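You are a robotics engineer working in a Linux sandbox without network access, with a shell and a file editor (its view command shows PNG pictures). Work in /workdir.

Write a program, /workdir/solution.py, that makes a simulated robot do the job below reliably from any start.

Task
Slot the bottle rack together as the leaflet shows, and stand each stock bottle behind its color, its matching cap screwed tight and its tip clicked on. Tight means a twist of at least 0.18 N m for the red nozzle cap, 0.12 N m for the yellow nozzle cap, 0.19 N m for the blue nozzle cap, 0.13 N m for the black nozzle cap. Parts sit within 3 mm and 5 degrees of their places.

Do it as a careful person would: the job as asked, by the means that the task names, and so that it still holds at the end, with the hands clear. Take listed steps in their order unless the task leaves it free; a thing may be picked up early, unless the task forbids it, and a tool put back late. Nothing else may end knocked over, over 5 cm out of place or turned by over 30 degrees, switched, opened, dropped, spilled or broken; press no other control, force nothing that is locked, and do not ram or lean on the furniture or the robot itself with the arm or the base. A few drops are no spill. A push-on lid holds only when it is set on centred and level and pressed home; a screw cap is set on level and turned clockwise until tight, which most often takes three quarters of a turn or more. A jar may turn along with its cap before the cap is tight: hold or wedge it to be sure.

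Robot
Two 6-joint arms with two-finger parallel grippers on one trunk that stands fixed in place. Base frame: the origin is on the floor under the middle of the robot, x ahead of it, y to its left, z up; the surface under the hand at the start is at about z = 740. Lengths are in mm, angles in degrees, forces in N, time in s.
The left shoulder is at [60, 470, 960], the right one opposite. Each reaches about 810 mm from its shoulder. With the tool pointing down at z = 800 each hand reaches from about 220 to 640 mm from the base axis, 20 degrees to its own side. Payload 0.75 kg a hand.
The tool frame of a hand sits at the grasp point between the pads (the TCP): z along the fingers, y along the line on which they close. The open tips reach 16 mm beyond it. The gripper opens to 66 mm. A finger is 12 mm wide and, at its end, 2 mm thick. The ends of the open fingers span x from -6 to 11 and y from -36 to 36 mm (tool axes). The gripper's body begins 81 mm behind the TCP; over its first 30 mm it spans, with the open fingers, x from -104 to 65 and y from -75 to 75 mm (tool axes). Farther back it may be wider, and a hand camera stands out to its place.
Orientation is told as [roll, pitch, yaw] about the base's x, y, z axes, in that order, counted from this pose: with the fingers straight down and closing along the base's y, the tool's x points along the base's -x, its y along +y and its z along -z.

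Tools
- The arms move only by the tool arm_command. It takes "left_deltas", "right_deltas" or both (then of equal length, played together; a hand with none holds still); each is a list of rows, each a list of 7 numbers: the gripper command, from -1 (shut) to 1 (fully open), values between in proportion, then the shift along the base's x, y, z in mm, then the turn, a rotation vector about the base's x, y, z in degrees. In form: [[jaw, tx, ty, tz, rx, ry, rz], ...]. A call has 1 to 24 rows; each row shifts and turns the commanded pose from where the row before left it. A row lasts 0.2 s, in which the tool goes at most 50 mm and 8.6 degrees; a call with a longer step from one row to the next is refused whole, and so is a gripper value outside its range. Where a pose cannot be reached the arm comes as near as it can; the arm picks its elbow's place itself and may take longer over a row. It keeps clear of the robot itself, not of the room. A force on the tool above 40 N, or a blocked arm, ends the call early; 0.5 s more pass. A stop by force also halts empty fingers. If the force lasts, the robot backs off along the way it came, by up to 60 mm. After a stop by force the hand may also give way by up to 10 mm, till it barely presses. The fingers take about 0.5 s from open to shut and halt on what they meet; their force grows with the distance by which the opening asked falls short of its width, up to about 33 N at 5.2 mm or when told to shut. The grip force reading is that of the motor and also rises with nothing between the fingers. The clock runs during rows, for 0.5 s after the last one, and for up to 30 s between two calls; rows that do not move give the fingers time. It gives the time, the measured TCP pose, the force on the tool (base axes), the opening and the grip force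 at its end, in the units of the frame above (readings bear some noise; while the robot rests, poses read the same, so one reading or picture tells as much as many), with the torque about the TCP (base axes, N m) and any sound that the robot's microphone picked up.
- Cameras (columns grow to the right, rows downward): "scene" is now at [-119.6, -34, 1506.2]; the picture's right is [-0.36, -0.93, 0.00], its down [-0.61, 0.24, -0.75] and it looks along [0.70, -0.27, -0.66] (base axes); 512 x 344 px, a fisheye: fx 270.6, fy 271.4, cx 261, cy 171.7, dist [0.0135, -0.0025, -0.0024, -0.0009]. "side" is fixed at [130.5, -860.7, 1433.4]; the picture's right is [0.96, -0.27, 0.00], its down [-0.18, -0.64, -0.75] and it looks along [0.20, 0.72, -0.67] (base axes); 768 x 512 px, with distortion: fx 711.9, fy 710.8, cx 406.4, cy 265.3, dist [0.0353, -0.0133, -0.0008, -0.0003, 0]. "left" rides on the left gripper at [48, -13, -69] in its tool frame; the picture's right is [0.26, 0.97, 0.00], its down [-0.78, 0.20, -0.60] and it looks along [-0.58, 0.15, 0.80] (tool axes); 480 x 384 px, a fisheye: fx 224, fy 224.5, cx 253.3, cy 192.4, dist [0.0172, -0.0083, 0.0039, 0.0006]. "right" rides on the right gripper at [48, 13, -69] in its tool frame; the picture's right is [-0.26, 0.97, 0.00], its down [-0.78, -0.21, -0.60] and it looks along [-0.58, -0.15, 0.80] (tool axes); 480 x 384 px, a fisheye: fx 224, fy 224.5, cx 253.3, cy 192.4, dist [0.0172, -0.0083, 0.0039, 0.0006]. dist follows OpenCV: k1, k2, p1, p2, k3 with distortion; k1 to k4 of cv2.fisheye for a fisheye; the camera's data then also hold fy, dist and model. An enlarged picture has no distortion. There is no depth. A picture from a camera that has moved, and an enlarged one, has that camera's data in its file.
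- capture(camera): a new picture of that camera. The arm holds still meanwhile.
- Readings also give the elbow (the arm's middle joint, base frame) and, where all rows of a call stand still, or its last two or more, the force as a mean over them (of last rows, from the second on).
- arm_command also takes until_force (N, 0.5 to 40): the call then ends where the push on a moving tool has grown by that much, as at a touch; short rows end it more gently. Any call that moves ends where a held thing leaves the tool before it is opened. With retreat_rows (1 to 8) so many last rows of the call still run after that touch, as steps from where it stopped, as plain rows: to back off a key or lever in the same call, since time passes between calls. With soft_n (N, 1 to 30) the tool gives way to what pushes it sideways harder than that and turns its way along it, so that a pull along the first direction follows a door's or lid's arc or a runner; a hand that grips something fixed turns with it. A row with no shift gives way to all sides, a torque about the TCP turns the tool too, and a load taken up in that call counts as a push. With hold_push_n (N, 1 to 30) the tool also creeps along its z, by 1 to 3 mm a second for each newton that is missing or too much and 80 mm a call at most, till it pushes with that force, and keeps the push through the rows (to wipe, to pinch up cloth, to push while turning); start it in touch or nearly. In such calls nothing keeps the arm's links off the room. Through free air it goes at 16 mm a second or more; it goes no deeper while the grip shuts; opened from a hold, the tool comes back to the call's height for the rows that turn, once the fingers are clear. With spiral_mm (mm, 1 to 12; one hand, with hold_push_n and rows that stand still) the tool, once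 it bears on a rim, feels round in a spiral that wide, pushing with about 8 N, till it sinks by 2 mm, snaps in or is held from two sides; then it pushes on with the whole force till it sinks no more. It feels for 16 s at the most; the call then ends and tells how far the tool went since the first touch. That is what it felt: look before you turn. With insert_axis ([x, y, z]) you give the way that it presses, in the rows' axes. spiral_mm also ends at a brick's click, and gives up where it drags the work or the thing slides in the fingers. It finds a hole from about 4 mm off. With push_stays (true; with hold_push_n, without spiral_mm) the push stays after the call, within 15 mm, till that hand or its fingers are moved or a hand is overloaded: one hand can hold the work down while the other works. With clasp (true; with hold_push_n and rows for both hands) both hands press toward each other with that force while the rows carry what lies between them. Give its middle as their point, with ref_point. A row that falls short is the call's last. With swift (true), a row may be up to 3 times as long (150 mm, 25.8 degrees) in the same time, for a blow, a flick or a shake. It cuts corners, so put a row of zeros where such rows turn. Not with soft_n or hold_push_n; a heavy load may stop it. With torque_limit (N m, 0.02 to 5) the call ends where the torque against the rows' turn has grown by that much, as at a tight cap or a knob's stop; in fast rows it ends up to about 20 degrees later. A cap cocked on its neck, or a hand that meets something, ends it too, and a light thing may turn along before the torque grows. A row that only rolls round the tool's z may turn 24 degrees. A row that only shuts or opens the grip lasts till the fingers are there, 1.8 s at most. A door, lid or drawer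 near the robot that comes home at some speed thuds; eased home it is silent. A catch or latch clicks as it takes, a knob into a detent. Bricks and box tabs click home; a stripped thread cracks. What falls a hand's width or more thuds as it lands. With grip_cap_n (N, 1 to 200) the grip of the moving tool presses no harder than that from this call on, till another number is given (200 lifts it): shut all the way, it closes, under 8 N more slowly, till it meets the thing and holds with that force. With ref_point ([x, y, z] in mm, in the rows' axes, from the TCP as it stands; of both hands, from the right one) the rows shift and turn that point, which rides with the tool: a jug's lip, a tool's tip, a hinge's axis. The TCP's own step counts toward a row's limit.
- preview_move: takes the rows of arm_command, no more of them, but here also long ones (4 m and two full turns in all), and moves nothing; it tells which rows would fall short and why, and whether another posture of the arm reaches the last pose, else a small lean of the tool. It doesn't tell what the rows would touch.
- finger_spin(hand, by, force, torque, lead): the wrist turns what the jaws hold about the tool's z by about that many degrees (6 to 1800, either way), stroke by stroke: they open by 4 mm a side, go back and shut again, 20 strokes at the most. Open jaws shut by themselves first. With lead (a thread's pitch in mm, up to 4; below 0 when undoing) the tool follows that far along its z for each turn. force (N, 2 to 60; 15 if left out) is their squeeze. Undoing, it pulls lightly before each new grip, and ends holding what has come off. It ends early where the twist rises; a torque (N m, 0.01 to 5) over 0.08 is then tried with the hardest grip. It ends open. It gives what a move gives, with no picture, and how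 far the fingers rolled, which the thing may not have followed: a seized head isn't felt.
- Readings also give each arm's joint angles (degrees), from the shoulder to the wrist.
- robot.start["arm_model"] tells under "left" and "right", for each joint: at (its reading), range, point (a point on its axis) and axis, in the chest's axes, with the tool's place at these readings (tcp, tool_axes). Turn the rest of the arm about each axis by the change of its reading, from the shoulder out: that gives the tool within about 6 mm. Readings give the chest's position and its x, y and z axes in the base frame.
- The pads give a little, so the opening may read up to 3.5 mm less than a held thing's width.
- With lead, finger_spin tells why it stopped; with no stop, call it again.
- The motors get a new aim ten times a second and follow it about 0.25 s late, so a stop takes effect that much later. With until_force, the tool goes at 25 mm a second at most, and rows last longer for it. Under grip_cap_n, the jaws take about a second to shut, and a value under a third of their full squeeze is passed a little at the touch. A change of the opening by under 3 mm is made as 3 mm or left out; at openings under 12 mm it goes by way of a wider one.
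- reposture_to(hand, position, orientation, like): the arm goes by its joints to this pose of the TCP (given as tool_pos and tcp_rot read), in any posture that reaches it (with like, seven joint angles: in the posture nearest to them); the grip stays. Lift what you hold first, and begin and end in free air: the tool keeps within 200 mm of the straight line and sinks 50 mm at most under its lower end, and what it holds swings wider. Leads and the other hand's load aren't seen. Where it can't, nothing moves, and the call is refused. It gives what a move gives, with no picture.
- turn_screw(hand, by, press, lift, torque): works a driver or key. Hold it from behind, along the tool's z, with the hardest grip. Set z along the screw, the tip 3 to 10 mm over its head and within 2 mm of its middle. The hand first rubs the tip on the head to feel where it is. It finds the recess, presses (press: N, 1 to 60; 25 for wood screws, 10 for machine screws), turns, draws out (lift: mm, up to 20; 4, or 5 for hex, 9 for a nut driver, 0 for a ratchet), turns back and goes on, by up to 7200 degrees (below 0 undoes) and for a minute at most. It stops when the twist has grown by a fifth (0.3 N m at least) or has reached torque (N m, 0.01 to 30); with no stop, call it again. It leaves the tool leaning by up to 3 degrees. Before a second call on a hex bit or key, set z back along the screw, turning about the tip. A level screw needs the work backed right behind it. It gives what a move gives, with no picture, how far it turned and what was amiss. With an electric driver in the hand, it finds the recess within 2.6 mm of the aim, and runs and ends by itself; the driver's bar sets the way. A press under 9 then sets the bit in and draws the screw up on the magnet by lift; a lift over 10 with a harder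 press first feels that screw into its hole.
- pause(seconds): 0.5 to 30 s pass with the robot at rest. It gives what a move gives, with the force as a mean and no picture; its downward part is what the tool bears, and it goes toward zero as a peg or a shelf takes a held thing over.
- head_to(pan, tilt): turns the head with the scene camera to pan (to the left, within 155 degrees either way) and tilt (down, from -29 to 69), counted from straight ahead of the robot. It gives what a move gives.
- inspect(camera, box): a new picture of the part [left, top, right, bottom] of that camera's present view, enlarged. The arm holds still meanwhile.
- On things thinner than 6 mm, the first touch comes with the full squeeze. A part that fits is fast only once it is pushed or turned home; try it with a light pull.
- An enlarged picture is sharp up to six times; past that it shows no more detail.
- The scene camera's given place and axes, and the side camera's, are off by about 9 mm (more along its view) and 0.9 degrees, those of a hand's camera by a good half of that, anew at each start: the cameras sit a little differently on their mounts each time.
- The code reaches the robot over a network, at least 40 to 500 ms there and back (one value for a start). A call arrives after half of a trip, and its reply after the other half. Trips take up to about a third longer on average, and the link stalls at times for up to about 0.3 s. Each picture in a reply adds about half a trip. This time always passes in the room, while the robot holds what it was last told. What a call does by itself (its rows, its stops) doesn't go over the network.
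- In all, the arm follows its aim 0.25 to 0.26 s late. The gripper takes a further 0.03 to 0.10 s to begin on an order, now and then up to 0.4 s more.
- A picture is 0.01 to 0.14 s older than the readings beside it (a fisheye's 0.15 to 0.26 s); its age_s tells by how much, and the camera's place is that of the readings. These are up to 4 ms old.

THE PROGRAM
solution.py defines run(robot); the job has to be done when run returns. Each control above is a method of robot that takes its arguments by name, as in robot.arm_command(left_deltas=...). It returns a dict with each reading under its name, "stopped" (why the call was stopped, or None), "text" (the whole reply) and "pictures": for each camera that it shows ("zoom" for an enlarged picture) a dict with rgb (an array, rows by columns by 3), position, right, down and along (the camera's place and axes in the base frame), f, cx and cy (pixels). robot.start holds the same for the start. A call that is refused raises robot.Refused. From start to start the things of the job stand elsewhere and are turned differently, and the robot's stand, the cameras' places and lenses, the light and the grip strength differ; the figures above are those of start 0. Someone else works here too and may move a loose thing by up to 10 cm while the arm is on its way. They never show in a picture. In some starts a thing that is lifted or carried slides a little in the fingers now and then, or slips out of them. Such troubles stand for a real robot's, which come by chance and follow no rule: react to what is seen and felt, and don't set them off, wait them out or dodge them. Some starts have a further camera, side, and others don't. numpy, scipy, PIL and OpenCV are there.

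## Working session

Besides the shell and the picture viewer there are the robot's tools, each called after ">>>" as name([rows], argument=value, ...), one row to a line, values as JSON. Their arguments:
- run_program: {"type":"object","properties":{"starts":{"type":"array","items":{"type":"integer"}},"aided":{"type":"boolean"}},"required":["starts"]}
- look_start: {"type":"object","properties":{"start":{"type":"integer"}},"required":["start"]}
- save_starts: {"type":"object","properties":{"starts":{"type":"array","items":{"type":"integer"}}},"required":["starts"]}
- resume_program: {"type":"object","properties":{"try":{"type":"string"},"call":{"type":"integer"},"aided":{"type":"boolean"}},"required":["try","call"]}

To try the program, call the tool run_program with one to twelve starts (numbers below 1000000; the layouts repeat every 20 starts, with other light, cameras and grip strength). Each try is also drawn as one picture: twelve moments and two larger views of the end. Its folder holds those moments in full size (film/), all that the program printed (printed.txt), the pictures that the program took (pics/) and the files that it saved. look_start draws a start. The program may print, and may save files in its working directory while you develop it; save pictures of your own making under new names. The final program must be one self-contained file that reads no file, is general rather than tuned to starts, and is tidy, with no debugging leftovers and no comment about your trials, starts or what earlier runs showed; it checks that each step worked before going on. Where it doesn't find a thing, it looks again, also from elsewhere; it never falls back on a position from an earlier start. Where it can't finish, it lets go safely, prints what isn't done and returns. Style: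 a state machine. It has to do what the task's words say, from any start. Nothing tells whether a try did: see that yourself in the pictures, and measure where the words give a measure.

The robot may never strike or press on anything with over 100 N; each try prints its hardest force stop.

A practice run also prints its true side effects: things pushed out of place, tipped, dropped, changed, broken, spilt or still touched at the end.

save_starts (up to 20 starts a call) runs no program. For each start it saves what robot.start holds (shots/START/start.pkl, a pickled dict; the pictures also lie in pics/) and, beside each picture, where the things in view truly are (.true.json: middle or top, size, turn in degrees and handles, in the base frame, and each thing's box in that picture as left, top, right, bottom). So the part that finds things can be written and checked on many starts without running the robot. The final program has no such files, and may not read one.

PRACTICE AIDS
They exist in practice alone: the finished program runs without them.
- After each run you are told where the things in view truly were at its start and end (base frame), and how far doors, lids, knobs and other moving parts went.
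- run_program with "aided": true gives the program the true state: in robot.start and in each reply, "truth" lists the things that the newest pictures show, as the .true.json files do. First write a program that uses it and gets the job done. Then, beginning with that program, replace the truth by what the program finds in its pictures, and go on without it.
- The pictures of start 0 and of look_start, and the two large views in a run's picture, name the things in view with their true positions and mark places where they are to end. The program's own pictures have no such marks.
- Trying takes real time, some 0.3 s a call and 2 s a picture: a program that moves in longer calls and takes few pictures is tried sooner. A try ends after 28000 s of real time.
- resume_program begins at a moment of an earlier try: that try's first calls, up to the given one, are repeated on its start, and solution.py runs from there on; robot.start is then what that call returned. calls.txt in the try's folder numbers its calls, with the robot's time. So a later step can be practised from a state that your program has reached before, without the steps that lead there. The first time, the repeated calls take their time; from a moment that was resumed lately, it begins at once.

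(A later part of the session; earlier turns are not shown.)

>>> run_program(starts=[9,15,13], aided=true)

```text
start 9: the program ran to its end; ended at 96 s after 59 calls; force stops 0; side effects: none; picture: runs/013_start9/film.png
truly, at the start (base frame, mm): bottle rack base middle [381.0, 169.0, 771.0], turned 145.0 degrees; labeled front rail middle [388.0, 586.0, 773.0], turned 6.0 degrees; slotted divider middle [321.0, 508.0, 774.0], turned -84.0 degrees; slotted divider middle [326.0, 453.0, 774.0], turned -84.0 degrees; slotted divider middle [332.0, 399.0, 774.0], turned -84.0 degrees; slotted divider middle [472.0, 499.0, 774.0], turned -84.0 degrees; slotted divider middle [478.0, 444.0, 774.0], turned -84.0 degrees; red stock bottle middle [508.0, -93.0, 801.0], turned -93.0 degrees; yellow stock bottle middle [423.0, -89.0, 801.0], turned -93.0 degrees; blue stock bottle middle [488.0, -205.0, 801.0], turned -57.0 degrees; black stock bottle middle [418.0, -189.0, 801.0], turned -93.0 degrees; red nozzle cap middle [327.0, -104.0, 765.0], turned -93.0 degrees; red nozzle tip middle [242.0, -220.0, 757.0], turned -93.0 degrees; yellow nozzle cap middle [322.0, -224.0, 765.0], turned -93.0 degrees; yellow nozzle tip middle [244.0, -160.0, 757.0], turned -93.0 degrees; blue nozzle cap middle [330.0, -44.0, 765.0], turned -93.0 degrees
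truly, at the end (base frame, mm): bottle rack base middle [380.0, 157.0, 771.0], turned 144.0 degrees; labeled front rail middle [388.0, 586.0, 773.0], turned 6.0 degrees; slotted divider middle [473.0, 91.0, 775.0], turned 144.0 degrees; slotted divider middle [326.0, 453.0, 774.0], turned -84.0 degrees; slotted divider middle [332.0, 399.0, 774.0], turned -84.0 degrees; slotted divider middle [472.0, 499.0, 774.0], turned -84.0 degrees; slotted divider middle [478.0, 444.0, 774.0], turned -84.0 degrees; red stock bottle middle [508.0, -93.0, 801.0], turned -93.0 degrees; yellow stock bottle middle [423.0, -89.0, 801.0], turned -93.0 degrees; blue stock bottle middle [488.0, -205.0, 801.0], turned -57.0 degrees; black stock bottle middle [418.0, -189.0, 801.0], turned -93.0 degrees; red nozzle cap middle [327.0, -104.0, 765.0], turned -93.0 degrees; red nozzle tip middle [242.0, -220.0, 757.0], turned -93.0 degrees; yellow nozzle cap middle [322.0, -224.0, 765.0], turned -93.0 degrees; yellow nozzle tip middle [244.0, -160.0, 757.0], turned -93.0 degrees; blue nozzle cap middle [330.0, -44.0, 765.0], turned -93.0 degrees
41 0.19 0.31 0.58]
seat True
5 [-1.2  -0.01 -0.01  3.46  0.87  2.61  1.51  1.7   0.61 -0.13  0.02 -0.89  1.06  3.24  0.02  0.18 -0.08] [0.37 0.45 0.39 0.18 0.3  0.49]
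PART 0 camera at -1 28.1
pre divider ag 0.95 n96 moved [-1.49 -0.6   0.83  0.02  0.2  -0.28]
[-0.28 -0.01  0.16]
opening 4.8 33.5
hover base ag 0.96 n364 moved [ 0.43  0.25 -0.2  -0.05 -0.08  0.06] | held ag 0.92 n76 d [ 0.74 -0.11 -1.01 -0.23  0.69 -0.21] sd [0.42 0.62 0.58 0.65 0.43 0.24]
 peck 53 0 [-0.94 -2.54 40.95 -0.94  0.13  0.11] [-3.4, 1.5, 1.8] 
 free [-0.67  0.09 26.87 -0.23  0.03  0.03] [3.2, -1.6, 2.6]
 peck 27.3 0 [-0.56 -0.45 19.25 -0.13  0.05 -0.  ] [2.7, -1.3, 3.5] 
 free [-0.48 -0.19  6.04 -0.12  0.08 -0.01] [3.6, -0.9, 3.1]
 peck 3 0 [-0.51  0.09  1.75 -0.02  0.18  0.02] [1.6, -1.1, 6.9] 
 peck 3 1 [ 0.51  0.37  1.9  -0.02 -0.02 -0.19] [-11.1, 10.6, 4.7] 
peck base ag 0.99 n281 moved [-0.1  -0.68 -0.27  0.03  0.13 -0.24] | held ag 0.91 n74 d [ 0.92 -0.01 -0.09  0.02  0.95 -0.11] sd [0.39 0.54 0.56 0.57 0.4  0.25]
 peck 3 2 [-1.47 -0.64  3.23 -0.11 -0.03 -0.45] [-0.7, 2.0, 6.7] 
 peck 3 3 [-0.52 -0.43  3.13 -0.24 -0.02  0.04] [-13.0, 13.9, 6.0] 
 peck 3 4 [ 1.28  3.09  3.11  0.65 -0.06 -0.03] [-0.1, 0.4, 4.0] 
peck base ag 0.98 n235 moved [ 1.34 -4.    0.45  0.03  0.02  0.01] | held ag 0.91 n77 d [ 0.47 -0.08  0.04  0.12  0.66 -0.19] sd [0.38 0.54 0.54 0.57 0.39 0.25]
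 peck 3 5 [ 0.91  0.08  3.12  0.04 -0.01 -0.01] [-13.3, 12.9, 5.9] 
 peck 3 6 [ 1.07  0.98  4.12  0.15 -0.03 -0.32] [1.0, -2.0, 7.8] 
 peck 3 7 [ 0.94 -0.06  3.28  0.13 -0.11  0.1 ] [-0.2, -0.2, 5.9] 
peck base ag 0.97 n272 moved [-1.08 -1.13 -0.22  0.04  0.04 -0.35] | held ag 0.90 n78 d [ 0.41 -0.01 -0.16  0.03  0.46  0.05] sd [0.38 0.52 0.53 0.54 0.39 0.24]
 peck 3 8 [-0.82  0.96  3.35  0.07 -0.08 -0.02] [-9.2, 9.1, 5.6] 
 peck 3 9 [-0.08  0.59  3.45 -0.04 -0.07  0.07] [-3.6, 3.9, 5.6] 
 peck 3 10 [ 0.32  1.64  3.95  0.03 -0.07  0.47] [-11.9, 12.1, 2.9] 
peck base ag 0.81 n246 moved [ 0.26 -2.34  0.01 -0.04  0.05 -0.07] | held ag 0.90 n78 d [ 0.25 -0.05 -0.02  0.02  0.37  0.06] sd [0.38 0.52 0.53 0.54 0.39 0.24]
 peck 3 11 [ 1.01 -0.62  4.03 -0.1  -0.03  0.67] [-7.0, 7.0, 4.9] 
 peck 3 12 [1.1  1.52 5.77 0.22 0.04 0.26] [-1.3, 1.3, 7.3] 
 peck 3 13 [ 1.31  1.67  4.31  0.19 -0.15  0.67] [-3.2, 2.8, 4.5] 
home base ag 0.83 n260 moved [-0.84 -3.53  0.09  0.   -0.06  0.25] | held ag 0.91 n77 d [ 0.19 -0.03  0.19  0.03  0.28  0.11] sd [0.38 0.53 0.53 0.54 0.38 0.24]
OK False [ 0.97  1.45  3.85  0.01 -0.15  0.32]

start 15: the program ran to its end; ended at 91 s after 58 calls; force stops 0; side effects: none; picture: runs/013_start15/film.png
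truly, at the start (base frame, mm): bottle rack base middle [339.0, 203.0, 771.0], turned 144.0 degrees; labeled front rail middle [359.0, 586.0, 773.0], turned 5.0 degrees; slotted divider middle [291.0, 509.0, 774.0], turned -85.0 degrees; slotted divider middle [296.0, 454.0, 774.0], turned -85.0 degrees; slotted divider middle [301.0, 400.0, 774.0], turned -85.0 degrees; slotted divider middle [443.0, 498.0, 774.0], turned -85.0 degrees; slotted divider middle [448.0, 443.0, 774.0], turned -85.0 degrees; red stock bottle middle [514.0, -122.0, 801.0], turned -94.0 degrees; yellow stock bottle middle [429.0, -117.0, 801.0], turned -94.0 degrees; blue stock bottle middle [526.0, -227.0, 801.0], turned -81.0 degrees; black stock bottle middle [422.0, -217.0, 801.0], turned -94.0 degrees; red nozzle cap middle [333.0, -131.0, 765.0], turned -94.0 degrees; red nozzle tip middle [245.0, -245.0, 757.0], turned -94.0 degrees; yellow nozzle cap middle [325.0, -250.0, 765.0], turned -94.0 degrees; yellow nozzle tip middle [249.0, -185.0, 757.0], turned -94.0 degrees; blue nozzle cap middle [337.0, -71.0, 765.0], turned -94.0 degrees
truly, at the end (base frame, mm): bottle rack base middle [338.0, 203.0, 771.0], turned 143.0 degrees; labeled front rail middle [359.0, 586.0, 773.0], turned 5.0 degrees; slotted divider middle [432.0, 139.0, 792.0], turned 143.0 degrees; slotted divider middle [296.0, 454.0, 774.0], turned -85.0 degrees; slotted divider middle [301.0, 400.0, 774.0], turned -85.0 degrees; slotted divider middle [443.0, 498.0, 774.0], turned -85.0 degrees; slotted divider middle [448.0, 443.0, 774.0], turned -85.0 degrees; red stock bottle middle [514.0, -122.0, 801.0], turned -94.0 degrees; yellow stock bottle middle [429.0, -117.0, 801.0], turned -94.0 degrees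; blue stock bottle middle [526.0, -227.0, 801.0], turned -81.0 degrees; black stock bottle middle [422.0, -217.0, 801.0], turned -94.0 degrees; red nozzle cap middle [333.0, -131.0, 765.0], turned -94.0 degrees; red nozzle tip middle [245.0, -245.0, 757.0], turned -94.0 degrees; yellow nozzle cap middle [325.0, -250.0, 765.0], turned -94.0 degrees; yellow nozzle tip middle [249.0, -185.0, 757.0], turned -94.0 degrees; blue nozzle cap middle [337.0, -71.0, 765.0], turned -94.0 degrees
7 -0.09  2.06 -0.3  -0.46  1.02  0.07  0.04 -4.57  1.82 -0.21  0.16 -0.43  0.04] [0.56 0.49 0.42 0.18 0.32 0.61]
seat True
4 [ 0.47  0.11 -0.07 -1.56 -0.08  2.09 -0.22 -0.44  0.96  0.06  0.01 -4.57  1.81 -0.24  0.15 -0.43  0.04] [0.46 0.47 0.39 0.16 0.31 0.38]
PART 0 camera at -1 25.9
pre divider ag 0.96 n94 moved [-0.22  0.96  0.58  0.15  0.17  0.11]
[0.02 0.39 0.41]
opening 4.8 32.9
hover base ag 0.97 n329 moved [ 0.34  0.44 -0.48 -0.06 -0.06  0.18] | held ag 0.90 n62 d [ 1.17 -0.14 -1.15 -0.19  1.34 -0.35] sd [0.36 0.48 0.61 0.51 0.4  0.31]
 peck 53 0 [-0.89 -0.45 44.51 -0.28  0.21  0.23] [2.6, -2.0, 2.6] 
 free [-0.96 -0.66 28.13 -0.28  0.18  0.17] [0.8, -1.5, 2.2]
 peck 27.3 0 [-2.59  0.2  24.08 -0.09  0.07  0.27] [-0.2, 0.2, 7.5] 
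 peck 27.3 1 [ 0.29  0.72 23.78  0.21 -0.14  0.37] [1.6, -0.3, 8.9] 
peck base ag 1.00 n257 moved [ 0.05 -0.12 -0.37  0.13  0.24 -0.  ] | held ag 0.92 n63 d [-0.43  0.03  0.38  0.32 -2.69 -0.5 ] sd [0.37 0.46 0.62 0.51 0.42 0.28]
 peck 27.3 2 [-1.12 -0.49 24.32 -0.02  0.12 -0.22] [-3.2, 3.6, 7.2] 
 peck 27.3 3 [-0.4   0.11 24.3   0.14 -0.29 -0.53] [-0.2, -1.0, 6.4] 
 peck 27.3 4 [-1.38 -0.95 23.73 -0.    0.31  0.18] [-6.3, 6.0, 7.0] 
peck base ag 0.99 n241 moved [-0.75  0.81  0.12  0.03  0.01 -0.08] | held ag 0.93 n59 d [-0.65  0.13  0.7  -0.05 -1.31 -0.5 ] sd [0.45 0.56 0.71 0.63 0.49 0.28]
 peck 27.3 5 [ 0.34  1.04 23.6   0.22  0.18 -0.35] [-4.2, 5.1, 7.0] 
 peck 27.3 6 [-0.05  1.76 23.67  0.34  0.27  0.35] [2.4, -1.6, 6.8] 
 peck 27.3 7 [ 1.24  1.07 23.74  0.5  -0.14 -0.37] [0.7, -1.0, 3.9] 
peck base ag 1.00 n247 moved [ 0.37 -0.47  0.1  -0.02  0.   -0.02] | held ag 0.87 n63 d [-1.06  0.06 -0.71 -0.07 -1.28 -0.  ] sd [0.36 0.43 0.65 0.49 0.41 0.29]
 peck 27.3 8 [-0.19  0.4  24.39  0.34  0.01  0.26] [-2.4, 2.0, 7.3] 
 peck 27.3 9 [ 0.09  1.38 24.47  0.41 -0.19 -0.24] [-4.2, 3.0, 5.4] 
 peck 27.3 10 [-0.06  1.31 24.24  0.34  0.12  0.27] [0.6, 0.0, 7.1] 
peck base ag 0.99 n237 moved [-0.11 -0.25 -0.04 -0.02 -0.02  0.08] | held ag 0.95 n58 d [-0.08  0.07  0.18  0.11 -0.23 -0.02] sd [0.58 0.7  0.79 0.8  0.61 0.29]
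 peck 27.3 11 [ 0.67  0.96 24.12  0.41 -0.02  0.4 ] [1.0, -1.9, 6.7] 
 peck 27.3 12 [-0.4  -1.06 23.96  0.13  0.09  0.92] [-3.9, 3.8, 6.5] 
 peck 27.3 13 [ 1.42  0.08 24.04  0.   -0.1   0.23] [-5.0, 5.3, 7.0] 
home base ag 1.00 n245 moved [-0.68  0.33  0.08  0.03  0.07 -0.09] | held ag 0.91 n58 d [-0.22  0.04  0.43 -0.11 -0.22  0.01] sd [0.58 0.72 0.79 0.81 0.62 0.3 ]
OK False [-0.12 -1.5  23.61 -0.34  0.03  0.31]

start 13: the program ran to its end; ended at 247 s after 155 calls; force stops 5, the hardest at 44 N; side effects: none; picture: runs/013_start13/film.png
truly, at the start (base frame, mm): bottle rack base middle [344.0, -10.0, 771.0], turned 37.0 degrees; labeled front rail middle [375.0, 411.0, 773.0], turned -2.0 degrees; slotted divider middle [298.0, 344.0, 774.0], turned -92.0 degrees; slotted divider middle [296.0, 289.0, 774.0], turned -92.0 degrees; slotted divider middle [294.0, 234.0, 774.0], turned -92.0 degrees; slotted divider middle [447.0, 314.0, 774.0], turned -92.0 degrees; slotted divider middle [445.0, 259.0, 774.0], turned -92.0 degrees; red stock bottle middle [510.0, -235.0, 801.0], turned -88.0 degrees; yellow stock bottle middle [425.0, -239.0, 801.0], turned -88.0 degrees; blue stock bottle middle [514.0, -335.0, 801.0], turned -88.0 degrees; black stock bottle middle [429.0, -339.0, 801.0], turned -88.0 degrees; red nozzle cap middle [331.0, -262.0, 765.0], turned -88.0 degrees; red nozzle tip middle [255.0, -385.0, 757.0], turned -88.0 degrees; yellow nozzle cap middle [335.0, -382.0, 765.0], turned -88.0 degrees; yellow nozzle tip middle [253.0, -325.0, 757.0], turned -88.0 degrees; blue nozzle cap middle [329.0, -202.0, 765.0], turned -88.0 degrees
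truly, at the end (base frame, mm): bottle rack base middle [344.0, -10.0, 771.0], turned 37.0 degrees; labeled front rail middle [375.0, 411.0, 773.0], turned -2.0 degrees; slotted divider middle [298.0, 344.0, 774.0], turned -92.0 degrees; slotted divider middle [296.0, 289.0, 774.0], turned -92.0 degrees; slotted divider middle [294.0, 234.0, 774.0], turned -92.0 degrees; slotted divider middle [447.0, 314.0, 774.0], turned -92.0 degrees; slotted divider middle [445.0, 259.0, 774.0], turned -92.0 degrees; red stock bottle middle [437.0, -27.0, 763.0], turned -51.0 degrees; yellow stock bottle middle [490.0, -110.0, 763.0], turned 98.0 degrees; blue stock bottle middle [503.0, -446.0, 764.0], turned -73.0 degrees; black stock bottle middle [358.0, -368.0, 772.0], turned -82.0 degrees; red nozzle cap middle [554.0, -271.0, 765.0], turned 27.0 degrees; red nozzle tip middle [257.0, -384.0, 757.0], turned -88.0 degrees; yellow nozzle cap middle [551.0, -102.0, 762.0], turned -82.0 degrees; yellow nozzle tip middle [255.0, -324.0, 757.0], turned -88.0 degrees; blue nozzle cap middle [330.0, -201.0, 765.0], turned -88.0 degrees
ps so far: 4, the hardest at 44 N / stopped in row 13 (right hand): the force on the tool passed its limit at 40 N (the readings are from after the stop); the commanded pose is now the measured one
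0 [ 0.22 -0.24 -0.15  0.18  0.05  0.31] [260.4 149.  763.6] [0.8, -0.5, 3.3] [0.16, 0.06, -0.09] None
3 [-0.2  -0.29 -0.17 -0.42 -0.14  0.45] [259.2 149.4 760.2] [-0.2, -0.8, 4.2] [0.11, 0.07, 0.01] None
6 [ 0.24 -0.26 -0.14 -0.24 -0.56  0.07] [259.1 150.7 757.5] [-1.3, 3.8, 5.9] [-0.07, 0.07, -0.06] None
9 [ 0.19  0.28 -0.3  -0.08 -0.76 -0.46] [259.1 150.7 757.5] [-0.3, 0.9, 16.1] [0.32, 0.3, 0.17] None
12 [-0.3   0.6  -0.93 -0.08 -1.55  0.13] [259.2 150.4 757.4] [-8.1, 11.6, 22.7] [0.26, 0.35, -0.04] None
15 [-0.29  1.09 -0.09 -0.08 -2.    0.7 ] [259.2 150.5 757.5] [-4.6, 9.0, 28.5] [0.46, 0.4, -0.26] None
18 [-0.28  1.53 -0.12 -0.09 -2.44  0.59] [259.2 150.4 757.4] [-7.0, 10.6, 36.6] [0.55, 0.49, -0.25] None
21 [0. 0. 0. 0. 0. 0.] [259.2 150.8 757.5] [0.2, 1.3, 4.2] [0.1, 0.18, -0.05] stopped in row 5 (left hand): the force on the tool passed its limit at 40 N (the readings are from after the stop); the commanded pose is now the measured one
0 [-0.2  -1.88 -0.32 -0.22  0.11 -0.16] [479.5 130.7 762.8] [9.7, -8.0, -3.5] [0.02, 0.09, 0.04] None
3 [ 0.25 -0.26 -0.69 -0.15  0.4   0.45] [479.9 130.4 760. ] [2.0, 0.1, 3.2] [0.09, 0.07, -0.04] None
6 [ 0.28 -0.29 -1.45 -0.17  0.21  0.49] [480.  130.6 757.3] [-8.5, 8.0, 3.0] [0.05, 0.07, -0.04] None
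9 [ 0.27 -0.06 -1.31 -0.17 -0.15  0.48] [480.2 130.3 757.1] [-10.9, 8.6, 6.7] [0.01, 0.08, -0.06] None
12 [ 0.25  0.22 -1.21 -0.15 -0.43  0.45] [480.6 129.8 757.2] [-13.1, 11.6, 9.4] [-0.05, 0.06, -0.07] None
15 [ 0.17  0.5  -0.27  0.07 -0.82  0.27] [480.7 129.7 757.2] [-9.1, 8.7, 14.0] [0.0, 0.06, -0.06] None
18 [-0.21  0.84 -0.36  0.09 -1.06  0.25] [480.7 129.7 757.1] [-7.8, 5.1, 18.0] [0.29, 0.29, -0.07] None
21 [-0.21  1.17 -0.33  0.09 -1.37  0.25] [480.8 129.7 757.1] [-8.6, 7.6, 21.1] [0.33, 0.38, -0.08] None
24 [-0.2   1.48 -0.33  0.09 -1.67  0.26] [480.9 129.7 757. ] [-10.5, 7.1, 25.2] [0.37, 0.45, -0.06] None
21 [-0.16  1.08 -0.21 -0.04 -1.52  0.26] [480.9 129.7 757. ] [-15.3, 11.4, 22.4] [0.08, 0.11, -0.03] None
15 [ 0.25  0.45 -0.15 -0.17 -0.94  0.16] [480.7 129.7 757.2] [-8.5, 7.6, 14.2] [0.07, 0.18, -0.1] None
9 [ 0.22 -0.26 -0.   -0.07 -0.5  -0.47] [480.6 129.8 757.2] [-6.1, 5.5, 6.9] [-0.09, 0.02, 0.04] None
3 [ 0.18 -2.2  -0.2   0.04  0.14 -0.45] [479.5 129.7 757.4] [8.0, -7.3, -4.7] [0.0, -0.15, 0.04] None
```

```bash
cd /workdir; sed -n '7,62p' runs/013_start13/printed.txt | cut -c1-260
```

```text
pre yellow cap ag 0.64 n69 moved [-0.25 -1.4  -2.33  0.03 -0.11  0.01]
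[-0.27 -0.44  0.27]
opening 32.0 31.0
hover yellow bottle ag 0.70 n33 moved [ 0.38 -0.12  0.33 -0.04 -0.14 -0.  ] | held ag 0.47 n103 d [-0.06 -0.22  0.55 -0.89  0.66  0.  ] sd [0.19 0.16 0.32 0.42 0.4  0.01]
near yellow bottle ag 0.74 n23 moved [ 0.31  0.04 -0.23  0.04  0.15 -0.  ] | held ag 0.47 n99 d [-0.42 -0.08  0.58 -0.27  0.23 -0.  ] sd [0.2  0.16 0.34 0.45 0.43 0.01]
0 [   0.1    -0.03   -0.58    0.01    0.24 -121.57] [0.8, 2.6, 2.6] 
-3 [  -0.43   -0.74   -4.58    0.14    0.3  -121.62] [-1.1, 1.0, 1.3] 
-6 [   0.2    -0.42   -6.08    0.09    0.22 -121.67] [-0.4, 1.5, 4.4] 
-9 [   0.55   -0.33   -6.28   -0.05    0.17 -121.65] [-0.4, 0.1, 7.2] 
-12 [   1.33   -0.01   -6.98   -0.23    0.04 -121.68] [-0.9, 1.4, 13.1] 
on yellow bottle ag 0.68 n25 moved [ 1.29 -0.34 -0.05  0.    0.01 -0.01] | held ag 0.54 n95 d [ 0.01  0.02  0.06 -0.21  0.4  -0.  ] sd [0.2  0.17 0.33 0.48 0.45 0.01]
 turn [  0.88  -0.23  -7.02   0.47   0.54 -92.07] [-5.5, -2.1, 9.4] [0.15, -0.23, 0.1] 
 turn [  1.15  -0.63  -7.74   1.78   0.53 -62.1 ] [-3.1, -2.4, 10.2] [0.23, -0.22, 0.08] 
 turn [  0.59  -0.96  -7.94   3.06  -0.4  -32.8 ] [-3.7, -2.4, 10.9] [-0.02, -0.42, 0.12] 
 turn [ 0.34 -1.22 -8.42  3.7  -1.7  -3.65] [-4.3, -3.5, 12.5] [-0.16, -0.32, 0.14] 
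 turn [-0.51 -1.66 -8.49  4.07 -3.42 25.53] [-2.3, -1.6, 11.6] [-0.07, -0.01, 0.06] 
 turn [-0.28  0.56 -9.23  3.33 -4.76 54.46] [2.7, 0.9, 13.8] [-0.34, 0.04, 0.18] 
 turn [ 0.76  1.92 -9.63  1.81 -5.7  83.99] [5.0, 1.5, 12.9] [-0.13, -0.03, 0.14] 
 turn [  2.02   3.22  -9.5    0.24  -5.83 114.13] [2.3, 0.4, 12.7] [-0.02, -0.05, 0.1] 
back [   4.71   -2.49  -16.15   -0.85    0.41 -121.49] [8.6, 4.0, 6.8] 0.0 
 turn [  4.86  -4.4  -16.32  -0.02   0.73 -91.81] [-1.7, -3.6, 11.7] [-0.03, 0.03, 0.03] 
 turn [  4.23  -5.34 -16.12   1.55   0.73 -61.98] [-0.7, -3.3, 12.0] [-0.03, -0.11, 0.15] 
 turn [  2.38  -5.82 -15.61   3.3    0.15 -32.99] [-1.8, -4.5, 12.9] [-0.19, 0.06, 0.18] 
 turn [  1.17  -4.96 -15.13   4.18  -1.38  -3.48] [-0.7, -2.7, 12.5] [-0.1, 0.12, 0.11] 
 turn [ -2.98  -1.48 -22.5    5.04  -3.09  25.04] [2.4, 1.5, 3.0] [-0.1, 0.04, 0.14] 
 turn [ -5.14   1.64 -38.93   4.21  -4.55  54.28] [1.3, 1.1, 3.1] [-0.06, -0.01, 0.14] 
 turn [ -5.94   2.84 -56.41   2.71  -5.22  84.02] [-1.4, -2.0, 2.5] [0.05, -0.07, 0.09] 
 turn [ -0.01   6.72 -62.61   0.07  -5.95 113.51] [2.6, 1.6, 15.4] [0.03, 0.11, 0.17] 
back [  -4.19   -4.67  -82.44    0.72    1.37 -121.17] [7.4, 4.3, -3.1] 0.0 
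 turn [ -4.7   -6.65 -92.07   1.8    1.84 -91.31] [-3.4, -3.9, 1.8] [0.02, 0.08, 0.04] 
 turn [  -7.22   -7.71 -106.81    3.52    1.81  -61.56] [-9.4, -6.0, 7.6] [0.07, 0.03, 0.05] 
 turn [  -7.37   -5.65 -106.78    4.81    0.75  -32.58] [-6.3, -5.3, 13.2] [-0.16, 0.14, 0.12] 
 turn [  -7.3    -2.9  -106.93    5.23   -0.92   -3.62] [-5.6, -3.1, 11.1] [-0.13, 0.11, 0.18] 
 turn [  -7.22   -0.38 -106.96    5.06   -2.76   24.84] [-7.8, -4.3, 12.0] [-0.01, -0.06, 0.14] 
 turn [  -5.38    2.71 -106.74    3.87   -4.45   54.04] [1.7, 2.4, 12.0] [-0.12, 0.19, 0.14] 
 turn [  -3.32    4.64 -106.91    2.27   -5.13   84.03] [1.3, 2.3, 12.9] [-0.08, 0.15, 0.06] 
 turn [   3.8     0.69 -104.91   -0.1    -4.71  113.33] [6.5, 1.8, 15.8] [-1.64, 0.48, 0.09] 
back [ -13.64   -1.29 -105.55    6.26   -1.12    1.67] [0.1, 0.4, 0.8] 42.9 stops so far: 1, the hardest at 40 N / stopped in row 9 (right hand): the force on the tool passed its limit at 40 N (the readings are from after the stop); the commanded pose is now t
pre red cap ag 0.83 n69 moved [-0.28  0.32 -2.71 -0.14 -0.19  0.  ]
[-0.55 -0.28 -0.72]
opening 31.7 31.1
hover red bottle ag 0.00 n19 moved [-1.23  0.46  0.03 -0.   -0.    0.  ] | held ag 0.73 n101 d [ 0.54 -0.25 -0.56 -0.18  0.57 -0.  ] sd [0.16 0.16 0.29 0.4  0.38 0.01]
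near red bottle ag 0.00 n24 moved [-0.17 -0.68 -0.05  0.    0.    0.  ] | held ag 0.69 n99 d [ 0.02 -0.03 -0.03  0.01  0.13 -0.  ] sd [0.17 0.16 0.3  0.41 0.39 0.01]
0 [  -0.58    0.53   -0.85   -0.03    0.01 -120.89] [-2.2, -0.3, 2.5] stops so far: 1, the hardest at 40 N
-3 [  -0.73    0.63   -3.65    0.11    0.05 -120.89] [-0.8, 0.8, 2.2] stops so far: 1, the hardest at 40 N
-6 [   0.      1.34   -6.14    0.05   -0.04 -120.88] [2.0, 0.6, 2.8] stops so far: 1, the hardest at 40 N
-9 [  -0.45    0.94   -9.65   -0.09   -0.06 -120.84] [2.6, 1.2, 3.2] stops so far: 1, the hardest at 40 N
-12 [   0.06    1.04  -12.05   -0.09   -0.06 -120.84] [1.7, 1.4, 3.3] stops so far: 1, the hardest at 40 N
on red bottle ag 0.00 n25 moved [ 0.47  1.04  0.04 -0.01  0.01 -0.01] | held ag 0.69 n101 d [-0.07 -0.01  0.05 -0.02  0.07  0.  ] sd [0.16 0.16 0.29 0.4  0.38 0.01]
 turn [ -2.04  -2.24 -37.23   1.47   0.9  -91.85] [-0.7, 0.1, 2.4] [-0.03, 0.08, 0.06] stops so far: 1, the hardest at 40 N
 turn [ -5.38  -4.57 -62.49   3.59   1.23 -62.18] [-5.5, -2.6, 1.3] [-0.06, -0.05, 0.13] stops so far: 1, the hardest at 40 N
 turn [ -5.96  -5.06 -85.5    4.77   0.32 -33.34] [-4.1, -2.5, 2.2] [-0.04, -0.03, 0.14] stops so far: 1, the hardest at 40 N
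 turn [  -4.97   -2.91 -105.22    4.92   -1.31   -4.17] [0.8, 0.8, 6.0] [-0.08, 0.03, 0.15] stops so far: 1, the hardest at 40 N
 turn [   2.3     7.86 -105.45    2.65   -3.63   24.56] [-1.4, 3.2, 19.8] [-1.81, -0.31, 0.13] stops so far: 1, the hardest at 40 N
 turn [  10.68    8.71 -105.97    0.84   -6.15   53.52] [7.6, 4.7, 24.4] [-0.39, 0.16, 0.15] stops so far: 1, the hardest at 40 N
 turn [  18.65    5.22 -105.98   -1.63   -7.27   83.07] [10.8, 4.4, 25.3] [-0.27, 0.31, 0.12] stops so far: 1, the hardest at 40 N
```

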